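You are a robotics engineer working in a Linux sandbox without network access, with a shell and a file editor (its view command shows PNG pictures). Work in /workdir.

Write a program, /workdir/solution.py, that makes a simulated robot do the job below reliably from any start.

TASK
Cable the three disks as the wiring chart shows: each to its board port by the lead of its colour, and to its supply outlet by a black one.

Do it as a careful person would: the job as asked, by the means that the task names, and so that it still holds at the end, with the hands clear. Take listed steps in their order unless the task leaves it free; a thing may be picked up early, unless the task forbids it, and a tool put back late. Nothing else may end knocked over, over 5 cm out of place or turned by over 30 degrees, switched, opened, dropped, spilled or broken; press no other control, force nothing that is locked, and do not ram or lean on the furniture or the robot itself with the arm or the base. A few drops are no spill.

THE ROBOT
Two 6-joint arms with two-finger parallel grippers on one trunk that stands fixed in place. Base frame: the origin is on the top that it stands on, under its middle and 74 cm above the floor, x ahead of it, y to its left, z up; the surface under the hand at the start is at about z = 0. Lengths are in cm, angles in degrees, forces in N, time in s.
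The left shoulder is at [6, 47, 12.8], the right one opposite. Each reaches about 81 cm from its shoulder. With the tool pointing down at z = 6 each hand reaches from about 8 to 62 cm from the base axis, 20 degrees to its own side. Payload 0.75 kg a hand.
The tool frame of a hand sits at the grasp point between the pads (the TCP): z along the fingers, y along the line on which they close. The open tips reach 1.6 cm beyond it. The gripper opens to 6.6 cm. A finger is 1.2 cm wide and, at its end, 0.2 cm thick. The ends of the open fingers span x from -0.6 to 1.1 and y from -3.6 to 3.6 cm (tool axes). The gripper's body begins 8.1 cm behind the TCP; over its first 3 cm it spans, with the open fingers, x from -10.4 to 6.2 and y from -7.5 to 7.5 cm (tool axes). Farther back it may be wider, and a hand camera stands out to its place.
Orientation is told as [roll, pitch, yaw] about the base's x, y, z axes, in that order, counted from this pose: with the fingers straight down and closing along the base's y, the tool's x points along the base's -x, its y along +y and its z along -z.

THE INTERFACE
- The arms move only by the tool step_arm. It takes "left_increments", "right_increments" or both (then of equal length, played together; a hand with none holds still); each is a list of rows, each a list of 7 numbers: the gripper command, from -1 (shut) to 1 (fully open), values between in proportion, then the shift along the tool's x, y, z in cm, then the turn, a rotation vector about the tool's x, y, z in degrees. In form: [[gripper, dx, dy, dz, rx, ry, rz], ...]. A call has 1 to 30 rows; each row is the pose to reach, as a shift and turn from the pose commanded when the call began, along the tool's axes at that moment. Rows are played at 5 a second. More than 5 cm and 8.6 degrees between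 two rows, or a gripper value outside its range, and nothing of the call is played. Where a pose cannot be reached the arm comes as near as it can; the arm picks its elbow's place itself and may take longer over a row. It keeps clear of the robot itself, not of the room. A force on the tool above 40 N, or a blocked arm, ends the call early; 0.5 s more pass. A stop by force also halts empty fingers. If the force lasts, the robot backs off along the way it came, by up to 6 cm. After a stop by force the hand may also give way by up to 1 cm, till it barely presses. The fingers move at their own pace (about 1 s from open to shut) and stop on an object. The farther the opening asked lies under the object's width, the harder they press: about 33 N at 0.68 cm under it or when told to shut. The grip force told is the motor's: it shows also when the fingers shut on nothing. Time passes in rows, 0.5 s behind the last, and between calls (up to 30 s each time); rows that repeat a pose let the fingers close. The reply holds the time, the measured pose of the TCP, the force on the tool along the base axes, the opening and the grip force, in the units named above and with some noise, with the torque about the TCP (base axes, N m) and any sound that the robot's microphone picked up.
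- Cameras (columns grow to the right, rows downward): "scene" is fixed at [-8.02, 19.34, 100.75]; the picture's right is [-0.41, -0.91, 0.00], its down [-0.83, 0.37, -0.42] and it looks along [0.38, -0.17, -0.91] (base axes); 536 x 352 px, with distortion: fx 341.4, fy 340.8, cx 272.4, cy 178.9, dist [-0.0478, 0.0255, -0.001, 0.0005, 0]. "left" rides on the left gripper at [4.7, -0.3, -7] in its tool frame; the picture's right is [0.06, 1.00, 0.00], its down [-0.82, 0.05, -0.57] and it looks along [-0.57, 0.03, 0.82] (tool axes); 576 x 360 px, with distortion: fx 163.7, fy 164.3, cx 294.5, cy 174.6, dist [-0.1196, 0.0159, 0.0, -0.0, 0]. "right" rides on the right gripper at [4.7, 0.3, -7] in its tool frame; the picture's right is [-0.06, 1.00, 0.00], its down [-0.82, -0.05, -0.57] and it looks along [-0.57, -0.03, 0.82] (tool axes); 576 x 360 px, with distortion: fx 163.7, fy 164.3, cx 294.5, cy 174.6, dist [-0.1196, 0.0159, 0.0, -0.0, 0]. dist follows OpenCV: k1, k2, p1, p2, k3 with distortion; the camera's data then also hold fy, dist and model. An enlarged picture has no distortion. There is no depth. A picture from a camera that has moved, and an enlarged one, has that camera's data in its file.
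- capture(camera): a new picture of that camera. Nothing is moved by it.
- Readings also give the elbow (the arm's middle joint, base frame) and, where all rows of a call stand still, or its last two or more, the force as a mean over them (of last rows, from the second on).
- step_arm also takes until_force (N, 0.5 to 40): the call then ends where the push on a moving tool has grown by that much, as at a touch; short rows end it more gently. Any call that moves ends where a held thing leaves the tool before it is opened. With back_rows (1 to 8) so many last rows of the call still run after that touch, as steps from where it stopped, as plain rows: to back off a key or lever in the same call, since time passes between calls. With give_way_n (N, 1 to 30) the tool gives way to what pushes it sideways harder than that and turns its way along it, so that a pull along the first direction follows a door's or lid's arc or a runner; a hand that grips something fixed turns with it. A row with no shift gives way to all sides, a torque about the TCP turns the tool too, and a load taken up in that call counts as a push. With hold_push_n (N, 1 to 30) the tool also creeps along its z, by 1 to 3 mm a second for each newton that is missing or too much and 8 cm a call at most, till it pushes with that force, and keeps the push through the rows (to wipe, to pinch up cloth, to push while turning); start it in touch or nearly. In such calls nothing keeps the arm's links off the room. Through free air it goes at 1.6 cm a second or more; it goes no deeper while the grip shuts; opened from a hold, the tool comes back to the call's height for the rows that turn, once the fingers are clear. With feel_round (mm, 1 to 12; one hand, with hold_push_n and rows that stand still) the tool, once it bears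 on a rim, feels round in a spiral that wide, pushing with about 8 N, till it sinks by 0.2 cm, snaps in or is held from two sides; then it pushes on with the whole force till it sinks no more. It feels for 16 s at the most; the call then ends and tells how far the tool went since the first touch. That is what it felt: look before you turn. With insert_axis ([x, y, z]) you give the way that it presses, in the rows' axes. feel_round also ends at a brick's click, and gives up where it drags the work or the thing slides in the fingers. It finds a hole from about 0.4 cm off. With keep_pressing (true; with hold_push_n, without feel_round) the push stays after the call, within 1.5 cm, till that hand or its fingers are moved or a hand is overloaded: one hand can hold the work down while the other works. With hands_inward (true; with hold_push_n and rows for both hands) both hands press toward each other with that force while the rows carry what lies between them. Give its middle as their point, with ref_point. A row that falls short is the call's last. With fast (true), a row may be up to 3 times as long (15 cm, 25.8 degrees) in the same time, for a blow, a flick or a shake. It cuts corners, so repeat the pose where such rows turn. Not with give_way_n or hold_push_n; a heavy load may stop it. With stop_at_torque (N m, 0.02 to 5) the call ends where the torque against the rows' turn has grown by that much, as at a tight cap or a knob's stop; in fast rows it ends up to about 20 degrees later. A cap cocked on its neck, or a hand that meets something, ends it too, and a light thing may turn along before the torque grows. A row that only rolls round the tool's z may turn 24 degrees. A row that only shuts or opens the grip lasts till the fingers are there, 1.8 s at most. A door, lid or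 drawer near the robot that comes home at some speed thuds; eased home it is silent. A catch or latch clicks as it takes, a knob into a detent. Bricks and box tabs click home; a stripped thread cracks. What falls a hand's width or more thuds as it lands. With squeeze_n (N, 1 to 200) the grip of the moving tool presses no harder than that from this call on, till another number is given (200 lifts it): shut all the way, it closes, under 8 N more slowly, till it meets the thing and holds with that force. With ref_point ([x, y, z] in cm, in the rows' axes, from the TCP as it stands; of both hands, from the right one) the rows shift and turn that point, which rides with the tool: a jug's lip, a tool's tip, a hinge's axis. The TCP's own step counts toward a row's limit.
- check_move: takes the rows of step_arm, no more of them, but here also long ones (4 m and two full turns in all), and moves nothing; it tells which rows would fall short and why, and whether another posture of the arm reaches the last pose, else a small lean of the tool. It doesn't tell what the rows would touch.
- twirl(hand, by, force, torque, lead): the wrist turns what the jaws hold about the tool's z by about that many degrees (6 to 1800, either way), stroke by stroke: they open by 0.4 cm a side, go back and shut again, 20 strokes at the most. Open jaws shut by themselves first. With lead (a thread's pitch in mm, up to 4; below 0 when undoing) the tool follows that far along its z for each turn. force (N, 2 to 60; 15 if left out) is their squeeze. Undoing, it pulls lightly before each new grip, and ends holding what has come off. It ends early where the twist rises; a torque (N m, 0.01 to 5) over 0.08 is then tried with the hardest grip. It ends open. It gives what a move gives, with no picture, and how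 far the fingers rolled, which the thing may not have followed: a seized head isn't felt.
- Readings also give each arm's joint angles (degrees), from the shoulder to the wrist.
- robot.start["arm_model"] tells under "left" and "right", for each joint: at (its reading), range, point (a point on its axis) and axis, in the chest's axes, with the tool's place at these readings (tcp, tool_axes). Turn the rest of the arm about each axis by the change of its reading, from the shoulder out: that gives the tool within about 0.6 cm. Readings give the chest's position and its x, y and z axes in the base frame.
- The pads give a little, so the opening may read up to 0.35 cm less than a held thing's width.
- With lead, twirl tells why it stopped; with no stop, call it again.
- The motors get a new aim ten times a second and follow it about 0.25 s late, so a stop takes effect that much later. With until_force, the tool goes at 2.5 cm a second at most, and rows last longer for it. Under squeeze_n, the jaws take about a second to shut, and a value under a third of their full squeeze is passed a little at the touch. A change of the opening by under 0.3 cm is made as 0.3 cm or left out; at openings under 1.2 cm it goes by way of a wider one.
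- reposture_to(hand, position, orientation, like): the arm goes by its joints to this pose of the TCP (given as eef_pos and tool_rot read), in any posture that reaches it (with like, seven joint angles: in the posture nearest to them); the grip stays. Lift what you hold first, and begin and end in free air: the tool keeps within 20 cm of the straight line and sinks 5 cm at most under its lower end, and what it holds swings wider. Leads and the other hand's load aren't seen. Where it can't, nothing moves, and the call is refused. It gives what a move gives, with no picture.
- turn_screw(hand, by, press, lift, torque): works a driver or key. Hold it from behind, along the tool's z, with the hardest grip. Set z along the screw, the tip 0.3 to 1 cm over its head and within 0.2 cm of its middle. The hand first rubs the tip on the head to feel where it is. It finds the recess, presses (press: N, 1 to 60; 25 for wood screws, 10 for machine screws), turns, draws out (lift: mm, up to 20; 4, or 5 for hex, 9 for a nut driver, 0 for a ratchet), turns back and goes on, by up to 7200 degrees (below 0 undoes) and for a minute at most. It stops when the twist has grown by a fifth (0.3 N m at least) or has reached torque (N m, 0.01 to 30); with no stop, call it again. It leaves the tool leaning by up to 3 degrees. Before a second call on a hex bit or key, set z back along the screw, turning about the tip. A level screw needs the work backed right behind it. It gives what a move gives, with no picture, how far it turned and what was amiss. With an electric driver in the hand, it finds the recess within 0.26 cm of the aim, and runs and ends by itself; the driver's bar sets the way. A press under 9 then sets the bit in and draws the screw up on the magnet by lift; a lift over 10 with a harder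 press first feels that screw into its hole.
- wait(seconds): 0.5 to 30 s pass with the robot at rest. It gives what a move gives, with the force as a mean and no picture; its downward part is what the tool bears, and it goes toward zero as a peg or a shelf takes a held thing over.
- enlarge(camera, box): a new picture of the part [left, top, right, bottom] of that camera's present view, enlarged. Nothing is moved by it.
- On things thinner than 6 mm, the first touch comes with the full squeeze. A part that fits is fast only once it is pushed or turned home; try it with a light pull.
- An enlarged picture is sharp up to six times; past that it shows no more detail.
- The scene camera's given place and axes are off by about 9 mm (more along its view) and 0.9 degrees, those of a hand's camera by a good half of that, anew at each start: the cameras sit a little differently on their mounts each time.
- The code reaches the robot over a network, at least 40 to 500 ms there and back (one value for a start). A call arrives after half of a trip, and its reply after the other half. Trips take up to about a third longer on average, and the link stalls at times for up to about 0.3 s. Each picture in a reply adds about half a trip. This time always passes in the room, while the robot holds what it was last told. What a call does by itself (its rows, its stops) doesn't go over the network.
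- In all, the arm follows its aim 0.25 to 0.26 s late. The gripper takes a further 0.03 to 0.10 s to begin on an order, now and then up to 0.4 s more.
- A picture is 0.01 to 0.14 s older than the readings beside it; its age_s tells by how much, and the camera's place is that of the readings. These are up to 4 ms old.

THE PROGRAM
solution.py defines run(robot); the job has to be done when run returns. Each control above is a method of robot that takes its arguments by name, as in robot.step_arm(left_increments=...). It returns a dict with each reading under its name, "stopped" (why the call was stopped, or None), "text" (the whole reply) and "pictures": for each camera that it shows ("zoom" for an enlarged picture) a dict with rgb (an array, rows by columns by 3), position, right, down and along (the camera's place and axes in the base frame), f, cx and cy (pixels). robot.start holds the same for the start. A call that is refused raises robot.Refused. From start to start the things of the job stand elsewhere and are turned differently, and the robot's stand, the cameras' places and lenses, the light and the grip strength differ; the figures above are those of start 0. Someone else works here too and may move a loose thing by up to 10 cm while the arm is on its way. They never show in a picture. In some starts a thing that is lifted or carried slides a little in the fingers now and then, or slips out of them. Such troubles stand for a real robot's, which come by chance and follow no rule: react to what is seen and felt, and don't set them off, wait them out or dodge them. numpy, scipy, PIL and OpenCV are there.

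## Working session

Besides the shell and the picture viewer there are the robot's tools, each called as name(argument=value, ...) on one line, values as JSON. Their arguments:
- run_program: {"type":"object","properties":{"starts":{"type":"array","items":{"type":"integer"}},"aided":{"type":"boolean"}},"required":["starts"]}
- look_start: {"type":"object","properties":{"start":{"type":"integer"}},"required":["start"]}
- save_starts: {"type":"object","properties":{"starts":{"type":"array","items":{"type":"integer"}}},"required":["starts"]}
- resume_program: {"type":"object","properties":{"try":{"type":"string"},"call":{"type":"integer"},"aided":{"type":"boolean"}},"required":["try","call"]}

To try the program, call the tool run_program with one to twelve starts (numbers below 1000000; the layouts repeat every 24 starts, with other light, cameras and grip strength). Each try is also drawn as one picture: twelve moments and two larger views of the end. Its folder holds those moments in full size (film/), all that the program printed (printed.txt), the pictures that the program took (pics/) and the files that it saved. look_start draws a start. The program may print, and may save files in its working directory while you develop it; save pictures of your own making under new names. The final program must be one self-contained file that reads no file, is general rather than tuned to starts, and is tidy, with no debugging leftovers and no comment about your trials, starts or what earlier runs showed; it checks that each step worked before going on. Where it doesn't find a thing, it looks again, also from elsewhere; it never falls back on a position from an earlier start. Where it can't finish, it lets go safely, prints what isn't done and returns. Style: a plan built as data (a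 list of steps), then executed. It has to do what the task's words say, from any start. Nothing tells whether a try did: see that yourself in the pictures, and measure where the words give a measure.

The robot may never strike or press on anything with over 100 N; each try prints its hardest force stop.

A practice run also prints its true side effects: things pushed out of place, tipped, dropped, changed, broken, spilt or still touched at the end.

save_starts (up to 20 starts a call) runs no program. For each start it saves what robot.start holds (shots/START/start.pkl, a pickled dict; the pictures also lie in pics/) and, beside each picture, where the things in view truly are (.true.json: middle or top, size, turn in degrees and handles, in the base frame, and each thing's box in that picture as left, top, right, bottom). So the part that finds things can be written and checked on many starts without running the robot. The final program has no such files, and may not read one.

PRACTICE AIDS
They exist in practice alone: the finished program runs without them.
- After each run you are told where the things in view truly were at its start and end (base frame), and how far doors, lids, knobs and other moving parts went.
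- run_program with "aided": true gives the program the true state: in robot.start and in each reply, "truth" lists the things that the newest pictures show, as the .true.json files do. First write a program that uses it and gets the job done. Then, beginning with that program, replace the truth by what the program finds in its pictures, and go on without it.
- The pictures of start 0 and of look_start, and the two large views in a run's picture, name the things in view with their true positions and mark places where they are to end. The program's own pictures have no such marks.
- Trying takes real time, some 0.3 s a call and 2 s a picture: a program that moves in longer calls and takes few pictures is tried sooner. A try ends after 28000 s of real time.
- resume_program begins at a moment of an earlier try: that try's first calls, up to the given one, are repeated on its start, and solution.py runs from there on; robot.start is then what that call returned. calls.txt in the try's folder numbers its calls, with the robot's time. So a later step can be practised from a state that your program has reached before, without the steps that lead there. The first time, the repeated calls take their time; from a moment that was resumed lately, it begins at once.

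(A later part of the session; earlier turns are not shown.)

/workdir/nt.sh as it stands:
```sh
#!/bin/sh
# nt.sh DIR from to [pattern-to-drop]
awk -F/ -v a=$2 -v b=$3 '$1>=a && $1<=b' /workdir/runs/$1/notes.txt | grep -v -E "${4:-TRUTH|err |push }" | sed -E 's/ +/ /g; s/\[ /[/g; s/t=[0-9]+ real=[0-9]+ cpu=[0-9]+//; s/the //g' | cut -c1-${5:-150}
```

run_program(starts=[360,363,365,376,381,370,372,374,379,382,366,371])

```text
start 360: the program ran to its end; ended at 1377 s after 646 calls; force stops 0; side effects: none; picture: runs/044_start360/film.png
truly, at the start (base frame, cm): red data lead middle [11.9, 16.0, 0.2]; red data plug middle [11.5, 6.5, 0.4], turned 102.0 degrees; red data plug middle [16.2, 7.5, 0.4], turned 102.0 degrees; black power lead middle [15.4, -26.2, 0.3]; black power plug middle [12.4, -17.1, 0.4], turned -86.0 degrees; black power plug middle [17.2, -16.8, 0.6], turned -86.0 degrees; yellow data lead middle [33.0, 27.6, 0.2]; yellow data plug middle [27.8, 19.7, 0.4], turned 71.0 degrees; yellow data plug middle [32.3, 18.1, 0.4], turned 71.0 degrees; black power lead middle [35.9, -38.6, 0.3]; black power plug middle [30.0, -31.2, 0.4], turned -66.0 degrees; black power plug middle [34.3, -29.2, 0.6], turned -66.0 degrees; blue data lead middle [42.3, 29.7, 0.2]; blue data plug middle [38.9, 21.8, 0.4], turned 96.0 degrees; blue data plug middle [43.7, 21.0, 0.4], turned 71.0 degrees; black power lead middle [43.3, -35.7, 0.3]
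truly, at the end (base frame, cm): red data lead middle [38.0, 10.5, 14.5]; red data plug middle [43.4, 7.1, 12.8], turned 1.0 degrees; red data plug middle [34.6, 7.6, 3.4], turned 180.0 degrees; black power lead middle [37.3, -2.8, 18.5]; black power plug middle [43.4, 4.0, 12.8], turned 179.0 degrees; black power plug middle [32.4, -9.6, 8.8], turned 1.0 degrees; yellow data lead middle [40.6, 2.3, 12.9]; yellow data plug middle [34.5, 3.1, 3.4], turned 0.0 degrees; yellow data plug middle [43.4, -3.3, 12.8], turned -179.0 degrees; black power lead middle [37.7, -13.9, 16.3]; black power plug middle [43.4, -17.0, 12.8], turned -180.0 degrees; black power plug middle [32.4, -18.6, 8.8], turned 1.0 degrees; blue data lead middle [40.4, -4.6, 13.2]; blue data plug middle [34.5, -1.4, 3.4], turned -1.0 degrees; blue data plug middle [43.4, -13.8, 12.8], turned -180.0 degrees; black power lead middle [37.5, -11.0, 17.7]
1377 END t=1377 real=1680 cpu=56 {'snap': 12, 'pop': 0}

start 363: the program ran to its end; ended at 1699 s after 681 calls; force stops 0; side effects: none; picture: runs/044_start363/film.png
truly, at the start (base frame, cm): red data lead middle [17.9, 26.1, 0.2]; red data plug middle [17.3, 16.6, 0.4], turned 101.0 degrees; red data plug middle [22.0, 17.5, 0.4], turned 101.0 degrees; black power lead middle [17.2, -26.4, 0.3]; black power plug middle [12.6, -18.0, 0.4], turned -76.0 degrees; black power plug middle [17.3, -16.9, 0.6], turned -76.0 degrees; yellow data lead middle [35.6, 22.7, 0.2]; yellow data plug middle [32.1, 14.1, 0.4], turned 84.0 degrees; yellow data plug middle [36.8, 13.1, 0.4], turned 75.0 degrees; black power lead middle [33.0, -37.0, 0.3]; black power plug middle [31.2, -27.6, 0.4], turned -94.0 degrees; black power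 plug middle [36.0, -27.9, 0.6], turned -94.0 degrees; blue data lead middle [40.9, 27.7, 0.2]; blue data plug middle [38.6, 18.4, 0.4], turned 91.0 degrees; blue data plug middle [43.4, 18.5, 0.4], turned 91.0 degrees; black power lead middle [44.2, -42.3, 0.3]
truly, at the end (base frame, cm): red data lead middle [37.0, 7.2, 13.2]; red data plug middle [33.0, 5.4, 3.6], turned 178.0 degrees; red data plug middle [41.8, 4.6, 12.8], turned -1.0 degrees; black power lead middle [34.7, -4.0, 17.5]; black power plug middle [41.7, 1.4, 12.8], turned 178.0 degrees; black power plug middle [30.2, -11.7, 8.8], turned -2.0 degrees; yellow data lead middle [38.3, -0.1, 12.6]; yellow data plug middle [32.7, 0.9, 3.4], turned -2.0 degrees; yellow data plug middle [41.4, -5.9, 12.8], turned 178.0 degrees; black power lead middle [34.8, -16.4, 16.9]; black power plug middle [40.8, -19.6, 12.8], turned 178.0 degrees; black power plug middle [29.8, -20.7, 8.8], turned -1.0 degrees; blue data lead middle [37.7, -8.1, 13.1]; blue data plug middle [32.6, -3.6, 3.4], turned -3.0 degrees; blue data plug middle [41.0, -16.4, 12.8], turned 179.0 degrees; black power lead middle [34.4, -9.3, 15.0]
1699 END t=1699 real=2024 cpu=65 {'snap': 12, 'pop': 0}

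start 365: the program ran to its end; ended at 1958 s after 876 calls; force stops 1, the hardest at 40 N; side effects: none; picture: runs/044_start365/film.png
truly, at the start (base frame, cm): red data lead middle [-5.4, 18.4, 0.2]; red data plug middle [-2.2, 9.4, 0.4], turned 124.0 degrees; red data plug middle [1.8, 12.1, 0.4], turned 124.0 degrees; black power lead middle [-1.9, -29.0, 0.3]; black power plug middle [0.9, -19.9, 0.4], turned -121.0 degrees; black power plug middle [5.0, -22.4, 0.6], turned -121.0 degrees; yellow data lead middle [23.4, 28.5, 0.2]; yellow data plug middle [20.5, 19.8, 0.4], turned 95.0 degrees; yellow data plug middle [25.3, 19.1, 0.4], turned 81.0 degrees; black power lead middle [20.5, -39.4, 0.3]; black power plug middle [19.8, -29.9, 0.4], turned -100.0 degrees; black power plug middle [24.5, -30.8, 0.6], turned -100.0 degrees; blue data lead middle [31.5, 27.1, 0.2]; blue data plug middle [29.8, 17.7, 0.4], turned 94.0 degrees; blue data plug middle [34.6, 18.1, 0.4], turned 94.0 degrees; black power lead middle [33.1, -36.6, 0.3]
truly, at the end (base frame, cm): red data lead middle [23.3, 6.6, 9.0]; red data plug middle [21.3, 6.1, 3.5], turned -174.0 degrees; red data plug middle [30.1, 6.5, 12.8], turned 5.0 degrees; black power lead middle [24.8, -10.4, 16.9]; black power plug middle [31.4, -7.1, 12.8], turned 5.0 degrees; black power plug middle [21.2, -15.7, 8.9], turned -174.0 degrees; yellow data lead middle [27.7, 2.4, 12.8]; yellow data plug middle [21.7, 1.7, 3.5], turned 5.0 degrees; yellow data plug middle [31.1, -3.9, 12.9], turned -173.0 degrees; black power lead middle [22.2, -21.4, 10.2]; black power plug middle [29.7, -23.6, 1.2], turned 137.0 degrees; black power plug middle [21.6, -20.2, 8.8], turned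 -174.0 degrees; blue data lead middle [26.5, -7.8, 12.0]; blue data plug middle [32.1, -14.4, 12.8], turned -175.0 degrees; blue data plug middle [22.1, -2.8, 3.4], turned 4.0 degrees; black power lead middle [28.3, -4.7, 16.2]
488 press: left hand out of reach, approached as far as arm can: row 1 (row 1: arm would meet robot's body; short by 0.6 cm and 1.0 degrees)
528 press: left hand out of reach, approached as far as arm can: row 1 (row 1: arm would meet robot's body; short by 1.5 cm and 2.0 degrees)
545 press: left hand out of reach, approached as far as arm can: row 1 (row 1: arm would meet robot's body; short by 0.6 cm and 1.0 degrees)
565 blue lead from data disk 3 to board port 3: left hand out of reach, approached as far as arm can: row 4 (row 4: arm would meet robot's body; short by 
575 blue lead from data disk 3 to board port 3: left arm can't reach board port 3
714 blue lead from data disk 3 to board port 3: plug has slid in fingers
1060 heard: pop plug_in
1764 press: stopped in row 4 (left hand): force on tool passed its limit at 40 N (readings are from after stop); commanded pose is now measured one
1958 END t=1958 real=2585 cpu=124 {'snap': 12, 'pop': 0}

start 376: the program ran to its end; ended at 1912 s after 771 calls; force stops 0; side effects: none; picture: runs/044_start376/film.png
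truly, at the start (base frame, cm): red data lead middle [14.9, 6.6, 0.2]; red data plug middle [17.1, -2.7, 0.4], turned 118.0 degrees; red data plug middle [21.4, -0.4, 0.4], turned 118.0 degrees; black power lead middle [19.9, -59.4, 0.3]; black power plug middle [21.2, -50.0, 0.4], turned -112.0 degrees; black power plug middle [25.6, -51.8, 0.6], turned -112.0 degrees; yellow data lead middle [36.2, 4.3, 0.2]; yellow data plug middle [31.9, -4.3, 0.4], turned 78.0 degrees; yellow data plug middle [36.6, -5.3, 0.4], turned 78.0 degrees; black power lead middle [33.6, -58.7, 0.3]; black power plug middle [31.5, -49.4, 0.4], turned -92.0 degrees; black power plug middle [36.3, -49.6, 0.6], turned -92.0 degrees; blue data lead middle [53.8, 2.7, 0.2]; blue data plug middle [51.4, -6.5, 0.4], turned 90.0 degrees; blue data plug middle [56.2, -6.5, 0.4], turned 90.0 degrees; black power lead middle [43.1, -60.0, 0.3]
truly, at the end (base frame, cm): red data lead middle [28.3, -10.8, 14.0]; red data plug middle [34.4, -13.2, 12.9], turned -172.0 degrees; red data plug middle [25.6, -14.0, 3.4], turned -172.0 degrees; black power lead middle [31.2, -31.9, 17.6]; black power plug middle [36.3, -26.8, 12.8], turned -172.0 degrees; black power plug middle [26.4, -35.8, 8.9], turned 8.0 degrees; yellow data lead middle [33.2, -19.1, 12.6]; yellow data plug middle [26.2, -18.5, 3.5], turned -172.0 degrees; yellow data plug middle [35.8, -23.6, 12.8], turned 8.0 degrees; black power lead middle [31.5, -34.8, 16.3]; black power plug middle [37.7, -37.2, 12.8], turned -171.0 degrees; black power plug middle [27.1, -40.2, 8.9], turned 8.0 degrees; blue data lead middle [33.1, -26.9, 12.8]; blue data plug middle [37.3, -34.0, 12.8], turned 8.0 degrees; blue data plug middle [26.8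, -22.9, 3.5], turned -173.0 degrees; black power lead middle [30.9, -24.4, 16.6]
1912 END t=1912 real=2225 cpu=94 {'snap': 12, 'pop': 0}

start 381: the program ran to its end; ended at 1521 s after 710 calls; force stops 1, the hardest at 40 N; side effects: none; picture: runs/044_start381/film.png
truly, at the start (base frame, cm): red data lead middle [22.3, 28.7, 0.2]; red data plug middle [19.2, 19.6, 0.4], turned 92.0 degrees; red data plug middle [24.0, 20.0, 0.4], turned 77.0 degrees; black power lead middle [23.8, -37.1, 0.3]; black power plug middle [21.2, -28.0, 0.4], turned -89.0 degrees; black power plug middle [26.0, -27.9, 0.6], turned -89.0 degrees; yellow data lead middle [30.3, 24.8, 0.2]; yellow data plug middle [30.0, 15.3, 0.4], turned 103.0 degrees; yellow data plug middle [34.7, 16.4, 0.4], turned 103.0 degrees; black power lead middle [31.4, -40.6, 0.3]; black power plug middle [31.2, -31.1, 0.4], turned -104.0 degrees; black power plug middle [35.9, -32.2, 0.6], turned -104.0 degrees; blue data lead middle [49.0, 13.8, 0.2]; blue data plug middle [42.3, 7.1, 0.4], turned 60.0 degrees; blue data plug middle [46.4, 4.7, 0.4], turned 60.0 degrees; black power lead middle [49.8, -31.5, 0.3]
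truly, at the end (base frame, cm): red data lead middle [39.4, 0.6, 14.0]; red data plug middle [35.9, 1.1, 3.4], turned 161.0 degrees; red data plug middle [44.0, -2.3, 12.8], turned -20.0 degrees; black power lead middle [29.1, -24.4, 17.9]; black power plug middle [35.6, -25.0, 12.8], turned 161.0 degrees; black power plug middle [24.8, -22.8, 8.8], turned -20.0 degrees; yellow data lead middle [39.0, -5.0, 14.3]; yellow data plug middle [40.4, -12.2, 12.8], turned 161.0 degrees; yellow data plug middle [34.3, -3.1, 3.4], turned -21.0 degrees; black power lead middle [32.9, -13.5, 14.8]; black power plug middle [39.3, -15.2, 12.8], turned 161.0 degrees; black power plug middle [26.4, -18.5, 8.8], turned -20.0 degrees; blue data lead middle [36.4, -13.2, 12.5]; blue data plug middle [32.7, -7.3, 3.4], turned -21.0 degrees; blue data plug middle [36.8, -22.0, 12.8], turned 160.0 degrees; black power lead middle [35.1, -9.7, 18.5]
1247 black lead from power disk 1 to supply outlet 1: stopped in row 15 (left hand): force on tool passed its limit at 40 N (readings are from after stop);
1262 check_tray: tray has been moved
1521 END t=1521 real=1833 cpu=70 {'snap': 12, 'pop': 0}

start 370: the program ran to its end; ended at 1339 s after 623 calls; force stops 0; side effects: none; picture: runs/044_start370/film.png
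truly, at the start (base frame, cm): red data lead middle [24.5, 26.9, 0.3]; red data plug middle [17.6, 20.3, 0.4], turned 15.0 degrees; red data plug middle [21.7, 17.8, 0.4], turned 55.0 degrees; black power lead middle [10.0, -28.9, 0.3]; black power plug middle [10.1, -19.4, 0.4], turned -105.0 degrees; black power plug middle [14.7, -20.6, 0.6], turned -105.0 degrees; yellow data lead middle [30.1, 27.0, 0.3]; yellow data plug middle [29.5, 17.5, 0.4], turned 106.0 degrees; yellow data plug middle [34.2, 18.5, 0.4], turned 139.0 degrees; black power lead middle [25.4, -36.7, 0.3]; black power plug middle [23.7, -27.3, 0.4], turned -95.0 degrees; black power plug middle [28.5, -27.7, 0.6], turned -95.0 degrees; blue data lead middle [48.8, 19.5, 0.2]; blue data plug middle [49.4, 10.0, 0.4], turned 108.0 degrees; blue data plug middle [53.9, 11.5, 0.4], turned 108.0 degrees; black power lead middle [44.3, -42.5, 0.3]
truly, at the end (base frame, cm): red data lead middle [35.5, 9.5, 13.7]; red data plug middle [32.3, 8.1, 3.5], turned 179.0 degrees; red data plug middle [41.4, 7.7, 12.8], turned -1.0 degrees; black power lead middle [34.3, -8.9, 17.3]; black power plug middle [41.1, -6.0, 12.8], turned -1.0 degrees; black power plug middle [30.1, -13.5, 8.8], turned 180.0 degrees; yellow data lead middle [35.4, 0.9, 15.4]; yellow data plug middle [41.2, -2.8, 12.8], turned 180.0 degrees; yellow data plug middle [32.4, 3.7, 3.4], turned -2.0 degrees; black power lead middle [35.4, -13.4, 16.7]; black power plug middle [41.0, -16.5, 12.8], turned 179.0 degrees; black power plug middle [30.1, -17.9, 8.9], turned 0.0 degrees; blue data lead middle [35.4, -7.1, 14.1]; blue data plug middle [41.1, -13.3, 12.8], turned -180.0 degrees; blue data plug middle [32.4, -0.8,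 3.4], turned -2.0 degrees; black power lead middle [34.9, -1.9, 18.5]
1339 END t=1339 real=1673 cpu=59 {'snap': 12, 'pop': 0}

start 372: the program ran to its end; ended at 1715 s after 775 calls; force stops 2, the hardest at 48 N; side effects: none; picture: runs/044_start372/film.png
truly, at the start (base frame, cm): red data lead middle [25.9, 27.8, 0.4]; red data plug middle [22.2, 18.8, 0.4], turned -58.0 degrees; red data plug middle [26.8, 18.6, 0.4], turned 91.0 degrees; black power lead middle [22.3, -40.2, 0.3]; black power plug middle [23.0, -30.7, 0.4], turned -109.0 degrees; black power plug middle [27.6, -32.3, 0.6], turned -109.0 degrees; yellow data lead middle [31.9, 27.8, 0.4]; yellow data plug middle [31.7, 18.7, 0.4], turned 105.0 degrees; yellow data plug middle [36.5, 19.1, 0.4], turned 143.0 degrees; black power lead middle [32.8, -36.8, 0.3]; black power plug middle [30.6, -27.6, 0.4], turned -90.0 degrees; black power plug middle [35.0, -27.6, 0.6], turned -95.0 degrees; blue data lead middle [41.1, 23.7, 0.2]; blue data plug middle [41.6, 14.2, 0.4], turned 108.0 degrees; blue data plug middle [46.2, 15.7, 0.4], turned 108.0 degrees; black power lead middle [39.8, -38.5, 0.4]
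truly, at the end (base frame, cm): red data lead middle [38.4, 5.2, 12.1]; red data plug middle [33.0, 5.4, 3.4], turned 4.0 degrees; red data plug middle [41.9, 5.7, 12.8], turned 4.0 degrees; black power lead middle [38.3, -6.3, 16.0]; black power plug middle [42.1, 2.5, 12.8], turned 4.0 degrees; black power plug middle [32.2, -11.9, 8.8], turned -175.0 degrees; yellow data lead middle [37.3, -1.0, 15.2]; yellow data plug middle [42.6, -4.8, 12.8], turned -175.0 degrees; yellow data plug middle [33.3, 0.9, 3.5], turned 4.0 degrees; black power lead middle [37.6, -15.8, 15.8]; black power plug middle [43.6, -18.5, 12.8], turned -175.0 degrees; black power plug middle [32.8, -20.9, 8.8], turned 6.0 degrees; blue data lead middle [38.1, -11.3, 11.5]; blue data plug middle [43.4, -15.3, 12.8], turned -176.0 degrees; blue data plug middle [33.6, -3.6, 3.4], turned 3.0 degrees; black power lead middle [37.8, -13.8, 15.0]
1015 black lead from power disk 1 to supply outlet 1: stopped in row 3 (right hand): force on tool passed its limit at 43 N (readings are from after stop);
1056 black lead from power disk 1 to supply outlet 1: stopped in row 3 (right hand): force on tool passed its limit at 48 N (readings are from after stop);
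1524 red lead from data disk 1 to board port 1: right arm can't reach board port 1
1715 END t=1715 real=2024 cpu=89 {'snap': 12, 'pop': 0}

start 374: the program ran to its end; ended at 1571 s after 718 calls; force stops 0; side effects: none; picture: runs/044_start374/film.png
truly, at the start (base frame, cm): red data lead middle [6.2, 25.5, 0.2]; red data plug middle [9.9, 16.7, 0.4], turned 98.0 degrees; black power lead middle [9.8, -27.8, 0.3]; black power plug middle [11.3, -18.4, 0.4], turned -114.0 degrees; black power plug middle [15.7, -20.3, 0.6], turned -114.0 degrees; yellow data lead middle [24.1, 30.4, 0.2]; yellow data plug middle [22.1, 21.1, 0.4], turned 93.0 degrees; yellow data plug middle [26.9, 21.3, 0.4], turned 93.0 degrees; black power lead middle [28.2, -36.0, 0.3]; black power plug middle [25.7, -26.8, 0.4], turned -89.0 degrees; black power plug middle [30.5, -26.8, 0.6], turned -89.0 degrees; blue data lead middle [36.8, 34.6, 0.2]; blue data plug middle [32.8, 26.6, 0.4], turned 90.0 degrees; blue data plug middle [37.5, 25.9, 0.4], turned 68.0 degrees; black power lead middle [40.8, -31.3, 0.3]; black power plug middle [45.0, -22.7, 0.6], turned -101.0 degrees
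truly, at the end (base frame, cm): red data lead middle [37.3, 10.0, 11.7]; red data plug middle [40.8, 9.4, 12.9], turned 172.0 degrees; red data plug middle [32.1, 11.1, 3.4], turned 171.0 degrees; black power lead middle [34.6, -1.2, 13.7]; black power plug middle [38.2, 3.1, 2.7], turned 148.0 degrees; black power plug middle [27.7, -5.7, 8.8], turned -7.0 degrees; yellow data lead middle [35.6, 4.4, 13.0]; yellow data plug middle [31.4, 6.6, 3.4], turned 173.0 degrees; yellow data plug middle [39.3, -0.9, 12.8], turned -8.0 degrees; black power lead middle [32.1, -6.7, 19.2]; black power plug middle [38.9, -4.1, 12.8], turned 172.0 degrees; black power plug middle [27.0, -10.2, 8.8], turned -7.0 degrees; blue data lead middle [36.1, -1.5, 13.5]; blue data plug middle [30.8, 2.1, 3.4], turned -9.0 degrees; blue data plug middle [37.9, -11.4, 12.8], turned 173.0 degrees; black power lead middle [32.0, -10.8, 16.6]
915 black lead from power disk 1 to supply outlet 1: right arm can't reach
962 black lead from power disk 1 to supply outlet 1: right hand out of reach, approached as far as arm can: row 6 (row 6: arm would meet robot's body; sho
1224 heard: pop plug_in
1236 black lead from power disk 1 to supply outlet 1: tray has been moved
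1571 END t=1571 real=1878 cpu=74 {'snap': 12, 'pop': 0}

start 379: the program ran to its end; ended at 1612 s after 694 calls; force stops 0; side effects: none; picture: runs/044_start379/film.png
truly, at the start (base frame, cm): red data lead middle [12.7, 19.4, 0.2]; red data plug middle [9.1, 10.6, 0.4], turned 82.0 degrees; red data plug middle [13.8, 10.0, 0.4], turned 82.0 degrees; black power lead middle [8.6, -28.8, 0.3]; black power plug middle [8.8, -19.3, 0.4], turned -105.0 degrees; black power plug middle [13.4, -20.6, 0.6], turned -105.0 degrees; yellow data lead middle [28.9, 28.1, 0.2]; yellow data plug middle [30.5, 18.7, 0.4], turned 114.0 degrees; yellow data plug middle [34.9, 20.6, 0.4], turned 114.0 degrees; black power lead middle [31.0, -39.6, 0.3]; black power plug middle [29.5, -30.2, 0.4], turned -96.0 degrees; black power plug middle [34.3, -30.7, 0.6], turned -96.0 degrees; blue data lead middle [41.9, 28.4, 0.2]; blue data plug middle [38.8, 19.3, 0.4], turned 91.0 degrees; blue data plug middle [43.6, 19.4, 0.4], turned 80.0 degrees; black power lead middle [43.0, -41.2, 0.3]
truly, at the end (base frame, cm): red data lead middle [32.9, 6.5, 9.0]; red data plug middle [31.0, 6.6, 3.5], turned 179.0 degrees; red data plug middle [39.9, 6.1, 12.8], turned -1.0 degrees; black power lead middle [33.1, -3.8, 18.4]; black power plug middle [39.9, 2.9, 12.8], turned 178.0 degrees; black power plug middle [28.5, -10.5, 8.9], turned 0.0 degrees; yellow data lead middle [33.6, -1.6, 15.6]; yellow data plug middle [39.7, -4.4, 12.8], turned 180.0 degrees; yellow data plug middle [31.0, 2.3, 3.4], turned -2.0 degrees; black power lead middle [33.2, -15.2, 17.2]; black power plug middle [39.4, -18.1, 12.8], turned 179.0 degrees; black power plug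 middle [28.4, -19.4, 8.8], turned -1.0 degrees; blue data lead middle [32.8, -10.3, 13.6]; blue data plug middle [39.5, -14.9, 12.8], turned 180.0 degrees; blue data plug middle [30.9, -2.3, 3.4], turned -2.0 degrees; black power lead middle [32.6, -7.9, 16.0]
994 black lead from power disk 1 to supply outlet 1: right hand out of reach, approached as far as arm can: row 5 (row 5: arm can't take that pose from th
1005 withdraw: right arm can't reach
1044 black lead from power disk 1 to supply outlet 1: right arm can't reach
1612 END t=1612 real=1916 cpu=69 {'snap': 12, 'pop': 0}

start 382: the program ran to its end; ended at 1609 s after 641 calls; force stops 0; side effects: none; picture: runs/044_start382/film.png
truly, at the start (base frame, cm): red data lead middle [22.6, 27.2, 0.2]; red data plug middle [16.3, 20.1, 0.4], turned 63.0 degrees; red data plug middle [20.6, 17.9, 0.4], turned 63.0 degrees; black power lead middle [21.6, -38.0, 0.3]; black power plug middle [21.7, -28.5, 0.4], turned -105.0 degrees; black power plug middle [26.3, -29.8, 0.6], turned -105.0 degrees; yellow data lead middle [33.2, 27.3, 0.2]; yellow data plug middle [28.9, 18.4, 0.4], turned 70.0 degrees; yellow data plug middle [33.6, 18.2, 0.4], turned 78.0 degrees; black power lead middle [33.0, -38.4, 0.3]; black power plug middle [30.4, -29.3, 0.4], turned -89.0 degrees; black power plug middle [35.2, -29.2, 0.6], turned -89.0 degrees; blue data lead middle [41.0, 26.8, 0.2]; blue data plug middle [39.8, 17.4, 0.4], turned 96.0 degrees; blue data plug middle [44.4, 17.9, 0.4], turned 96.0 degrees; black power lead middle [46.3, -36.3, 0.3]
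truly, at the end (base frame, cm): red data lead middle [31.9, 6.5, 14.2]; red data plug middle [33.5, 6.8, 12.9], turned 8.0 degrees; red data plug middle [24.6, 5.9, 3.4], turned -172.0 degrees; black power lead middle [28.4, -3.5, 17.8]; black power plug middle [33.9, 3.5, 12.8], turned -173.0 degrees; black power plug middle [24.9, -11.4, 8.9], turned 8.0 degrees; yellow data lead middle [31.2, 1.7, 12.9]; yellow data plug middle [25.2, 1.4, 3.4], turned 8.0 degrees; yellow data plug middle [34.8, -3.7, 12.8], turned -172.0 degrees; black power lead middle [31.2, -20.9, 16.4]; black power plug middle [36.6, -17.3, 12.8], turned -172.0 degrees; black power plug middle [26.0, -20.3, 8.8], turned 8.0 degrees; blue data lead middle [29.2, -10.2, 14.0]; blue data plug middle [36.2, -14.1, 12.8], turned -172.0 degrees; blue data plug middle [25.8, -3.0, 3.4], turned 6.0 degrees; black power lead middle [28.9, -8.2, 14.9]
1608 END t=1608 real=1917 cpu=62 {'snap': 12, 'pop': 0}

start 366: the program ran to its end; ended at 1453 s after 694 calls; force stops 3, the hardest at 40 N; side effects: none; picture: runs/044_start366/film.png
truly, at the start (base frame, cm): black power lead middle [19.8, -31.9, 0.3]; black power plug middle [13.9, -24.5, 0.4], turned -66.0 degrees; black power plug middle [18.2, -22.5, 0.6], turned -66.0 degrees; yellow data lead middle [33.2, 30.8, 0.2]; yellow data plug middle [29.6, 22.0, 0.4], turned 82.0 degrees; yellow data plug middle [34.3, 21.3, 0.4], turned 82.0 degrees; black power lead middle [34.3, -35.9, 0.3]; black power plug middle [31.1, -26.9, 0.4], turned -85.0 degrees; black power plug middle [35.9, -26.5, 0.6], turned -85.0 degrees; blue data lead middle [41.2, 33.0, 0.2]; blue data plug middle [42.7, 23.6, 0.4], turned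 114.0 degrees; blue data plug middle [47.1, 25.5, 0.4], turned 113.0 degrees; black power lead middle [53.0, -29.7, 0.3]; black power plug middle [48.1, -21.6, 0.4], turned -74.0 degrees; black power plug middle [52.7, -20.2, 0.6], turned -74.0 degrees; disk test rig middle [28.5, 0.7, 5.6], turned -91.0 degrees
truly, at the end (base frame, cm): red data lead middle [31.5, 10.9, 12.3]; red data plug middle [28.4, 13.4, 3.4], turned 178.0 degrees; red data plug middle [37.3, 12.8, 12.8], turned -2.0 degrees; black power lead middle [30.1, -12.1, 18.2]; black power plug middle [36.7, -11.4, 12.8], turned 180.0 degrees; black power plug middle [25.7, -12.8, 8.8], turned -2.0 degrees; yellow data lead middle [34.3, 7.8, 12.3]; yellow data plug middle [28.3, 8.9, 3.4], turned -1.0 degrees; yellow data plug middle [37.0, 2.3, 12.8], turned 180.0 degrees; black power lead middle [29.8, -1.9, 17.0]; black power plug middle [36.9, -0.9, 12.8], turned 178.0 degrees; black power plug middle [25.8, -8.3, 8.8], turned 0.0 degrees; blue data lead middle [33.8, 1.0, 13.2]; blue data plug middle [28.2, 4.4, 3.4], turned -2.0 degrees; blue data plug middle [36.8, -8.2, 12.8], turned 178.0 degrees; black power lead middle [30.0, 3.6, 18.0]
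235 yellow lead from data disk 2 to board port 2: left hand out of reach, approached as far as arm can: row 9 (row 9: arm can't take that pose from this p
852 press: stopped in row 2 (left hand): force on tool passed its limit at 40 N (readings are from after stop); commanded pose is now measured one
879 press: stopped in row 2 (left hand): force on tool passed its limit at 40 N (readings are from after stop); commanded pose is now measured one
904 press: stopped in row 3 (left hand): force on tool passed its limit at 40 N (readings are from after stop); commanded pose is now measured one
1453 END t=1453 real=1901 cpu=76 {'snap': 12, 'pop': 0}

start 371: the program ran to its end; ended at 1639 s after 656 calls; force stops 1, the hardest at 40 N; side effects: none; picture: runs/044_start371/film.png
truly, at the start (base frame, cm): red data lead middle [20.1, 29.8, 0.2]; red data plug middle [20.4, 20.3, 0.4], turned 107.0 degrees; red data plug middle [25.0, 21.7, 0.4], turned 106.0 degrees; black power lead middle [23.6, -34.5, 0.3]; black power plug middle [20.1, -25.7, 0.4], turned -83.0 degrees; black power plug middle [24.9, -25.1, 0.6], turned -83.0 degrees; yellow data lead middle [34.7, 33.0, 0.4]; yellow data plug middle [30.7, 23.8, 0.4], turned -34.0 degrees; yellow data plug middle [35.6, 24.0, 0.4], turned 67.0 degrees; black power lead middle [33.1, -33.6, 0.3]; black power plug middle [30.4, -24.5, 0.4], turned -88.0 degrees; black power plug middle [35.2, -24.4, 0.6], turned -88.0 degrees; blue data lead middle [40.4, 33.1, 0.4]; blue data plug middle [39.7, 24.3, 0.4], turned 103.0 degrees; blue data plug middle [44.2, 23.8, 0.4], turned -85.0 degrees; black power lead middle [48.2, -30.0, 0.3]
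truly, at the end (base frame, cm): red data lead middle [30.9, 13.7, 15.7]; red data plug middle [37.4, 11.7, 12.8], turned -1.0 degrees; red data plug middle [28.6, 12.3, 3.4], turned 178.0 degrees; black power lead middle [30.1, -3.0, 17.1]; black power plug middle [37.2, -2.0, 12.8], turned 179.0 degrees; black power plug middle [26.1, -9.4, 8.8], turned 0.0 degrees; yellow data lead middle [30.6, 3.9, 15.5]; yellow data plug middle [37.3, 1.2, 12.8], turned -180.0 degrees; yellow data plug middle [28.5, 7.8, 3.4], turned -1.0 degrees; black power lead middle [30.4, -13.5, 18.2]; black power plug middle [37.0, -12.5, 12.8], turned 180.0 degrees; black power plug middle [26.0, -13.9, 8.9], turned 0.0 degrees; blue data lead middle [31.4, -2.8, 15.3]; blue data plug middle [28.4, 3.3, 3.5], turned 178.0 degrees; blue data plug middle [37.1, -9.3, 12.8], turned 0.0 degrees; black power lead middle [30.4, 2.1, 18.4]
1512 red lead from data disk 1 to board port 1: stopped in row 5 (right hand): force on tool passed its limit at 40 N (readings are from after stop) (hand 
1639 END t=1639 real=1967 cpu=75 {'snap': 12, 'pop': 0}
```

```bash
cd /workdir; ./nt.sh 044_start365 1000 1085 "err |push " 190; grep -E "INSPECT|stands" runs/044_start365/notes.txt | sed -E 's/ +/ /g' | cut -c1-150; echo; ./nt.sh 044_start374 895 1260 "TRUTH|err |push |close in" 150;  grep -E "INSPECT|stands" runs/044_start374/notes.txt | sed -E 's/ +/ /g' | cut -c1-150
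```

```text
1008/453/103 TRUTH 
1008/453/103 HAND_OVER right supply outlet 3 103 
1008/454/104 hold 1.48 0.97 [-0.13 -0. -0.09 -0.13 -4.45 -0.27] [0.03 0.01 -1.17]
1020/457/105 hold 1.48 0.95 [0.04 0. 0.04 0.19 0.21 0.38] [0. 0.01 -1.2 ]
1020/457/105 handing [21.68 -7.45 25.9 ] [-0.35 0.73 0.58] [76.74 16.19 66.23 -7.5 62.66 -166.64]
1027/459/106 close in 0.85 [-0.11 -0.02 0.12 -0.53 -0.71 0.62]
1030/461/107 close in 0.89 [0.02 -0.02 -0.07 -0.04 0.66 0.21]
1034/463/107 at grasp [-0.15 0.23 -0.2 -0.61 -0.42 0.09] [1.9 -14.7 -5.7]
1036/464/107 against giver [-0.06 -0.06 0.09 -0.59 -0.19 0.9 ] 1.48
1055/470/108 hold 1.48 0.96 [0.02 -0. -0.07 -0.05 -0.79 -0.33] [-0.34 0. -2.08]
1055/471/108 TRUTH 
1055/471/108 PLUG_IN right supply outlet 3 108 
1060/472/108 !! heard: pop plug_in
1065/473/108 above [('seated', array([8.87, -11.87, 17.41])), ('held', array([-2.05, -13.51, 26.22]))]
1065/474/108 tray 0.79 0.02
1069/476/109 hold 1.48 0.83 [-0.05 0. 0.02 0.03 -0.05 0.41] [-0.3 -0. -2.11]
1069/477/110 socket 0.76 [-0.05 0.04 -0.16 -0.08 0.2 0.04]
1069/477/110 spot (0, 0)
1084/484/110 heard: snap plug_in
1886/838/176 stands out 0.94 0.62 [ 0.4 -0. 0.15] [-0.05 0.05 0.22 -0.74 0.64 -0.56] [-0.01 -0.04 -0.17]
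1886/838/176 INSPECT board port 3 176 -0.15
1888/840/177 stands out 1.0 0.67 [0.4 0. 0.05] [-0.03 0.02 0.12 0.17 -1.11 0.37] [-0.02 -0.03 -0.12]
1888/840/177 INSPECT board port 2 177 -0.05
1891/842/178 stands out 0.92 0.56 [ 0.4 -0.03 0.01] [ 0.04 -0.12 0.08 -2.3 -2.74 -0.15] [ 0.01 -0.05 -0.11]
1891/842/178 INSPECT board port 1 178 -0.01
1894/844/179 stands out 1.0 0.7 [ 0.4 0.03 -0.04] [-0.12 -0.11 0.02 1.75 -0.32 -0.85] [ 0.09 0.01 -0.24]
1894/844/179 INSPECT the data socket of disk 2 179 0.04
1896/846/180 stands out 0.79 0.74 [ 0.4 -0. 0.06] [-0.09 -0.05 0.22 -0.03 0.72 -0.02] [ 0.01 0.03 -0.13]
1896/846/180 INSPECT the power socket of disk 1 180 -0.06
1899/848/181 stands out 0.93 0.88 [ 0.4 -0.02 0.08] [-0.18 -0.07 0.19 -1.61 -2.41 -0.52] [-0.01 0.01 -0.03]
1899/848/181 INSPECT the data socket of disk 1 181 -0.08
1908/851/182 stands out 0.69 0.67 [0.54 0.01 0.08] [ 0.1 0.06 0.07 -1.08 1.91 -0.57] [-0.06 0.09 -0.14]
1908/851/182 INSPECT supply outlet 3 182 -0.08
1910/853/183 stands out 0.96 0.66 [ 0.54 -0.01 0.06] [-0.1 0.06 0.15 -1.48 1.72 -1.4 ] [-0.09 0.05 -0.16]
1910/853/183 INSPECT supply outlet 2 183 -0.06
1912/855/184 stands out 0.78 0.71 [0.54 0.01 0.05] [ 0.12 0.07 0.02 -1.51 1.96 -0.64] [-0.05 0.07 -0.17]
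1912/855/184 INSPECT supply outlet 1 184 -0.05
1915/857/185 stands out 0.36 0.88 [ 0.4 -0.13 0.06] [-0.02 -0.08 0.13 -0.04 0.01 -0.03] [-0.04 0.09 -0.06]
1915/857/185 INSPECT the power socket of disk 3 185 0.61
1917/859/186 stands out 0.86 0.86 [0.4 0.03 0.06] [ 0. 0.07 0.11 0.82 0.12 -0.03] [-0.02 0.09 -0.09]
1917/859/186 INSPECT the data socket of disk 3 186 -0.06
1920/861/187 stands out 0.5 0.77 [0.4 0.02 0.08] [ 0.02 -0. 0.14 0.55 1.1 0.06] [-0.03 0.04 -0.12]
1920/861/187 INSPECT the power socket of disk 2 187 0.5
1923/863/188 stands out 0.51 0.89 [0.4 0.55 0.06] [ 0.59 0.17 -0.31 0.35 -0.44 0.36] [ 0.04 0.1 -0.07]
1923/863/188 INSPECT the power socket of disk 3 188 0.49
1926/865/189 stands out 0.66 0.78 [0.4 0.04 0.08] [ 0.09 -0.01 0.13 0.62 0.11 0.41] [ 0.02 0.05 -0.09]
1926/865/189 INSPECT the power socket of disk 2 189 -0.08
1930/867/190 stands out 0.39 0.92 [0.4 0.04 0.06] [-0.39 0.01 0.31 0.13 -0.17 0.25] [-0.08 0.06 -0.1 ]
1930/867/190 INSPECT the power socket of disk 3 190 0.59
1937/869/191 stands out 0.56 0.86 [0.4 0.19 0.05] [ 0.45 -0.14 -0.29 0.1 0.25 0.13] [ 0.1 0.15 -0.14]
1937/869/191 INSPECT the power socket of disk 3 191 -0.05

901/407/86 SCAN  [('blat', 0.83, 0.0, 16.0, -21.0), ('blaw', 0.78, 0.0, 12.0, -19.0)]
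901/407/86 PICK right supply outlet 1 86 
915/414/89 !! black lead from power socket of disk 1 to supply outlet 1: right arm can't reach
938/424/89 tray 0.82 0.0
952/430/92 SCAN  [('blat', 0.81, 0.0, 16.0, -21.0), ('blaw', 0.8, 0.0, 12.0, -19.0)]
952/430/92 PICK right supply outlet 1 92 
962/435/94 ASTRAY [('l', array([12., -22., 105., 0., 88., 12.]), array([-0., 0., -1., -0., 1., -0.])), ('r', array([63., -16., 156., 28., 16., 132.]),
962/435/94 !! black lead from power socket of disk 1 to supply outlet 1: right hand out of reach, approached as far as arm can: row 6 (row 6: arm woul
967/439/94 RESYNC left False [10. -19. 84. -0. 106. 12.] [0. -2. 1. 0. -1. -0.]
973/443/94 RESYNC right False [62. -31. 150. 13. 37. 147.] [0. -1. 0. -1. -1. 1.]
980/446/94 tray 0.82 0.01
992/452/97 SCAN  [('blat', 0.78, 0.0, 16.0, -21.0), ('blaw', 0.86, 0.0, 12.0, -18.0)]
992/452/97 DRAG right power socket of disk 1 97 
1007/457/97 at grasp [-0.08 -0.02 -0.01 0.33 0.03 -0.68] [2.4 1.1 7.7]
1068/473/100 SCAN  [('blat', 0.82, 0.01, 26.0, -20.0), ('blaw', 0.82, 0.0, 14.0, -20.0)]
1068/473/100 PICK right supply outlet 1 100 
1079/479/102 ease [26.4 -20.3 0.61] [-2.4 -1.8 10.3]
1080/480/102 at grasp [-0.02 0.12 -0.13 -0.41 -0.23 -0.54] [5. -3.6 8.9]
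1082/482/103 hold 1.48 0.99 [-0.12 0.01 0.04 -0.32 0.28 0.53] [0.13 0.01 -2.32]
1110/494/103 TAKE left power socket of disk 1 103 
1125/496/103 meeting [11.46 18. 11. ] 50.0 [96.68 34.18 51.4 75.15 -47.02 96.34]
1140/502/105 hanging 0.53 [-2.75 0.76 -0.27] [-0.17 0.1 -0.98] -14.96
1150/510/108 at grasp [-0.08 0.06 -0.06 -0.11 -0.02 -0.01] [1.6 -0.4 5.4]
1152/512/109 hold 2.38 0.96 [-0.03 -0. -0. 0.06 0.61 0.05] [-0.32 -0. -2.04]
1152/513/109 PLUG_IN left power socket of disk 1 109 
1169/516/109 stage True [1.88 6.63 -0.49 9. 9.81 4.19 5.85 8.04]
1172/517/109 stage True [1.43 6.4 -1.7 9. 9.6 4.4 9.52 9.27]
1172/517/109 stage True [5.36 6.6 -0.65 9. 9.39 4.61 8.35 10.02]
1184/519/109 above [('held', array([8.89, 9.1 , 30.25])), ('held', array([9.89, -2.9 , 32.25]))]
1184/520/109 tray 0.81 0.06
1187/522/110 hold 2.38 0.7 [-0.28 -0.04 0.13 0.09 2.04 0.39] [0.04 0.03 -2.16]
1187/523/111 socket 0.76 [0.04 -0.02 -0.11 0.07 -0.11 0.08]
1187/523/111 spot (0, 0)
1200/530/111 pull 8 [0. 0.11 -0.56 -0.65 0.29 -0.06] [0.1 1. -5.5]
1201/531/111 pull 16 [-0.18 0.15 -1.27 -0.36 -0.49 -0.14] [0.7 -3.4 -6.1]
1202/533/112 hold 2.38 0.82 [-0. 0.08 0. 0.22 0.03 0.56] [0.04 -0.05 -2.17]
1202/534/113 socket 0.8 [0.04 -0.01 -0.11 0.1 -0.06 0.13]
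1202/534/113 spot (-0.1, 0)
1212/540/113 heard: snap plug_in
1224/544/113 !! heard: pop plug_in
1229/546/113 PLUG_IN right supply outlet 1 113 
1236/548/113 above [('seated', array([8.84, 9.1 , 17.36])), ('held', array([-2.05, -4.51, 26.22]))]
1236/549/113 tray 0.76 7.0
1236/549/113 !! black lead from power socket of disk 1 to supply outlet 1: tray has been moved
1239/552/114 hold 1.48 0.87 [-0.12 0.01 0.06 -0.2 -5.05 0.2 ] [0.04 0. -2.39]
1244/556/114 tray 0.74 0.02
1244/556/114 PLUG_IN right supply outlet 1 114 
1246/557/114 above [('seated', array([8.84, 9.1 , 17.36])), ('held', array([-2.05, -4.51, 26.22]))]
1246/558/114 tray 0.75 0.04
1250/560/115 hold 1.48 0.87 [-0. 0. 0. 0.12 -0.3 -0.12] [0.03 -0.01 -2.39]
1250/561/116 socket 0.67 [-0.02 0.08 -0.18 0.17 0.4 0.1 ]
1250/561/116 spot (0, 0)
1503/681/139 stands out 0.81 0.54 [0.4 0.02 0.16] [-0.02 0.11 0.15 -0.29 1.53 0.46] [ 0.02 0.02 -0.17]
1503/681/139 INSPECT board port 3 139 -0.16
1505/683/140 stands out 1.0 0.58 [ 0.4 -0.01 0.06] [ 0.09 -0.15 0.19 -1.7 -0.19 -0.24] [ 0.02 -0. -0.14]
1505/683/140 INSPECT board port 2 140 -0.06
1506/685/141 stands out 0.86 0.56 [0.4 0.01 0.17] [ 0.09 0.06 0.16 -0.32 1.26 0.28] [ 0.01 0.02 -0.14]
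1506/685/141 INSPECT board port 1 141 -0.17
1509/687/142 stands out 0.89 0.68 [ 0.4 -0.01 0.06] [-0.02 0.07 0.07 -0.25 0.56 -0.04] [-0.03 0.07 -0.12]
1509/687/142 INSPECT the data socket of disk 2 142 -0.06
1511/689/143 stands out 0.41 0.66 [ 0.4 -0.21 0.07] [ 0.05 -0.1 0.04 0.66 0.53 0.67] [ 0.01 0.09 -0.09]
1511/689/143 INSPECT the power socket of disk 1 143 0.58
1513/691/144 stands out 1.0 0.78 [ 0.4 0. -0.13] [-0.06 0.04 -0.07 -0.45 -0.28 0.31] [-0. 0.06 -0.07]
1513/691/144 INSPECT the data socket of disk 1 144 0.13
1517/693/145 stands out 0.62 0.73 [0.4 0.62 0.04] [-0.8 -0.15 0.26 -0.13 -1.26 -0.22] [ 0.04 -0. -0.03]
1517/693/145 INSPECT the power socket of disk 1 145 0.41
1527/696/146 stands out 0.47 0.63 [ 0.4 -0.4 0.07] [-0.06 -0.31 0.1 -0.75 0.49 -0.87] [ 0.05 0.05 -0.14]
1527/696/146 INSPECT the power socket of disk 1 146 0.52
1534/698/147 stands out 0.53 0.69 [ 0.4 -0.01 0.03] [-0.23 -0.33 0.39 -0.47 -0.93 -0.06] [-0. -0. 0.01]
1534/698/147 INSPECT the power socket of disk 1 147 -0.03
1548/702/148 stands out 0.88 0.67 [0.54 0. 0.07] [-0.2 0.09 0.3 0.18 0.79 -0.07] [ 0.08 0.13 -0.1 ]
1548/702/148 INSPECT supply outlet 3 148 -0.07
1549/704/149 stands out 0.85 0.65 [ 0.54 -0.01 0.2 ] [-0.29 0.08 0.43 -0.31 0.23 -0.09] [ 0.05 0.13 -0.14]
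1549/704/149 INSPECT supply outlet 2 149 -0.2
1551/706/150 stands out 0.82 0.6 [0.54 0.01 0.08] [-0.2 0.1 0.25 0.66 0.21 0.2 ] [ 0.02 0.11 -0.17]
1551/706/150 INSPECT supply outlet 1 150 -0.08
1553/708/151 stands out 0.86 0.8 [ 0.4 -0. 0.07] [-0.19 0.04 0.26 0.51 0.13 0.29] [-0.01 0.02 0.02]
1553/708/151 INSPECT the power socket of disk 3 151 -0.07
1555/710/152 stands out 0.75 0.71 [ 0.4 -0.01 0.07] [-0.01 0.02 0.16 1.26 0.48 -0.17] [-0.01 0.03 -0.02]
1555/710/152 INSPECT the data socket of disk 3 152 -0.07
1557/712/153 stands out 0.8 0.65 [0.4 0.01 0.06] [-0. 0.02 0.14 0.99 2.51 0.58] [-0.05 0.02 -0.07]
1557/712/153 INSPECT the power socket of disk 2 153 -0.06
```

```bash
cd /workdir && ./nt.sh 044_start381 1050 1275 "TRUTH|err |push |close in" 150; grep -E "^[0-9/]+ [A-Z_]+ " runs/044_start365/notes.txt | grep -v -E "TRUTH|INSPECT|SCAN|RESYNC" | sed -E 's/t=.*//; s/the //g; s/socket of //' | awk '{printf "%s; ",$0}'
```

```text
1066/482/109 SCAN  [('blaw', 0.86, 0.0, 44.0, -24.0), ('blat', 0.85, 0.0, 48.0, -22.0)]
1066/482/109 PICK right power socket of disk 1 109 
1075/488/111 at grasp [-0.02 0.04 -0.03 -0.23 -0.31 -0.27] [4.6 1.2 8. ]
1076/490/112 hold 2.37 0.91 [-0.04 -0.01 0.02 -0.22 -0.79 -0.05] [-0.28 0.01 -1.13]
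1106/502/112 HAND_OVER left power socket of disk 1 112 
1106/503/113 hold 2.37 0.86 [0.08 -0. 0.02 0.2 1.05 -0.21] [-0.33 0.01 -1.15]
1124/507/114 hold 2.37 0.93 [0.08 -0.01 -0.02 0.13 1.12 0.74] [0.28 -0.01 -1.12]
1124/507/114 handing [8.5 12.31 37.43] [0.36 -0.3 0.88] [70.42 32.51 72.25 123.83 80.57 66.88]
1143/514/116 at grasp [-0.13 0.05 -0.09 0.11 -0. 0. ] [1.9 8.4 -2.8]
1144/515/116 against giver [-0.09 -0.04 -0.31 -0.2 1.99 -0.15] 2.37
1158/520/117 hold 2.37 1.0 [-0.06 0.01 0.01 -0.07 0.85 0.56] [-0.11 -0.01 -2.39]
1158/521/117 TAKE right supply outlet 1 117 
1161/522/117 meeting [9.36 8. 17. ] -70.0 [96.74 -26.05 113.09 -105.59 26.96 -77.01]
1173/527/119 hanging 0.41 [1.64 2.22 1.03] [0.2 0.15 -0.97] -2.7
1190/537/123 at grasp [-0.09 0.1 0.06 -0.33 -0.17 0.18] [-4. -12. -0.9]
1191/539/124 hold 1.5 0.79 [0.21 0.02 -0.1 0.36 -1.66 0.91] [-0.65 -0.02 -1.89]
1191/540/124 PLUG_IN left power socket of disk 1 124 
1207/543/124 stage True [7.66 5.05 9.36 9. 8.95 5.05 3.2 10.22]
1210/544/124 stage True [10.16 5.96 9.19 9. 7.82 6.18 3.19 11.27]
1213/545/124 stage True [10.04 8.12 6.76 9. 6.65 7.35 7.48 11.62]
1218/547/124 above [('held', array([8.89, 9.1 , 30.25])), ('held', array([12.89, -5.9 , 29.24]))]
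1218/548/124 tray 0.86 0.02
1222/550/125 hold 2.37 0.94 [-0.04 0.01 0. -0.49 -3.41 0.83] [-0.21 -0. -2.39]
1222/551/126 socket 0.75 [-0.03 0.14 -0.07 0.08 -0.12 0.02]
1222/551/126 spot (0, 0)
1238/560/126 heard: snap plug_in
1247/564/126 ASTRAY [('l', array([36., -6., 91., 53., 23., -31.]), array([28., 24., -14., 62., -71., -49.])), ('r', array([30., 5., 91., 46., 62., -73
1247/564/126 !! black lead from power socket of disk 1 to supply outlet 1: stopped in row 15 (left hand): force on tool passed its limit at 40 N (read
1249/567/127 hold 1.47 0.86 [-0.09 -0.02 0.05 -0.15 -0.26 0.18] [-0.56 0.01 -1.93]
1253/569/127 RESYNC left False [70. 9. 79. 117. -55. -83.] [-0. -0. -0. -1. -0. 1.]
1262/573/127 tray 0.84 13.88
1262/573/127 !! check_tray: tray has been moved
1262/573/127 PLUG_IN right supply outlet 1 127 
1262/573/127 RESYNC right False [30. 5. 90. 46. 63. -73.] [0. 0. -0. -0. -0. -0.]
1273/576/127 above [('seated', array([8.91, 9.25, 17.32])), ('held', array([-2.05, -4.51, 26.21]))]
1273/577/127 tray 0.76 0.3
105/46/23 TRAY [23.01 -6.44  0.1 ] 5.22; 105/46/23 PICK left board port 2 23 ; 153/69/27 TAKE right data disk 2 27 ; 201/88/33 PLUG_IN right data disk 2 33 ; 279/114/35 PLUG_IN left board port 2 35 ; 317/131/38 PICK left board port 3 38 ; 366/153/42 TAKE right data disk 3 42 ; 403/169/47 PLUG_IN right data disk 3 47 ; 462/192/49 PLUG_IN left board port 3 49 ; 488/203/51 ASTRAY [('l', array([ 94.,  44.,  75., -65.,  82., 118.]), array([-0., -0., -0.,  0., -0., -0.])), ('r', array([ 12., -22., 105.,   0.,  88.,  12.]), array([ 0., -0., -0., -0.,  0.,  0.]))]; 528/228/55 ASTRAY [('l', array([ 93.,  45.,  73., -62.,  83., 115.]), array([ 0., -0.,  0., -0., -0.,  0.])), ('r', array([ 12., -22., 105.,  -0.,  88.,  12.]), array([ 0.,  0., -0.,  0., -0., -0.]))]; 545/239/57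 ASTRAY [('l', array([ 94.,  44.,  75., -64.,  83., 117.]), array([-0.,  0., -1.,  0., -1., -0.])), ('r', array([ 12., -22., 105.,  -0.,  88.,  12.]), array([ 0.,  0., -0.,  0., -0., -0.]))]; 565/251/59 ASTRAY [('l', array([ 94.,  45.,  73., -63.,  83., 116.]), array([-0., -1.,  1., -1., -0.,  0.])), ('r', array([ 12., -22., 105.,  -0.,  88.,  12.]), array([-0.,  0., -0.,  0., -0., -0.]))]; 575/259/60 PLUG_IN left board port 3 60 ; 584/266/61 HAND_OVER right board port 3 61 ; 630/284/66 HAND_OVER left board port 3 66 ; 672/301/71 PLUG_IN left board port 3 71 ; 725/326/75 HAND_OVER right board port 3 75 ; 767/343/80 HAND_OVER left board port 3 80 ; 808/359/85 PLUG_IN left board port 3 85 ; 856/380/88 PICK right supply outlet 3 88 ; 900/401/91 HAND_OVER left supply outlet 3 91 ; 934/416/96 TAKE right power disk 3 96 ; 965/431/101 PLUG_IN right power disk 3 101 ; 1008/453/103 HAND_OVER right supply outlet 3 103 ; 1055/471/108 PLUG_IN right supply outlet 3 108 ; 1100/491/111 PICK right supply outlet 2 111 ; 1138/507/114 HAND_OVER left supply outlet 2 114 ; 1175/524/119 TAKE right power disk 2 119 ; 1204/539/124 PLUG_IN right power disk 2 124 ; 1249/561/126 HAND_OVER right supply outlet 2 126 ; 1288/577/131 PLUG_IN right supply outlet 2 131 ; 1336/598/134 PICK right power disk 1 134 ; 1381/618/137 HAND_OVER left power disk 1 137 ; 1428/636/142 TAKE right supply outlet 1 142 ; 1473/654/148 PLUG_IN right supply outlet 1 148 ; 1516/675/150 HAND_OVER right power disk 1 150 ; 1561/693/155 PLUG_IN right power disk 1 155 ; 1619/716/158 PICK left data disk 1 158 ; 1664/738/162 TAKE right board port 1 162 ; 1698/753/167 PLUG_IN left data disk 1 167 ; 1764/779/169 ASTRAY [('l', array([ 80.,  18.,  94., -56.,  72., 102.]), array([ 0., -0., -0., -0., -1., -0.])), ('r', array([  38.,    4.,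   92., -136.,  -56.,  114.]), array([-0.,  0.,  0., -1., -0.,  0.]))]; 1826/815/173 PLUG_IN right board port 1 173 ; 
```

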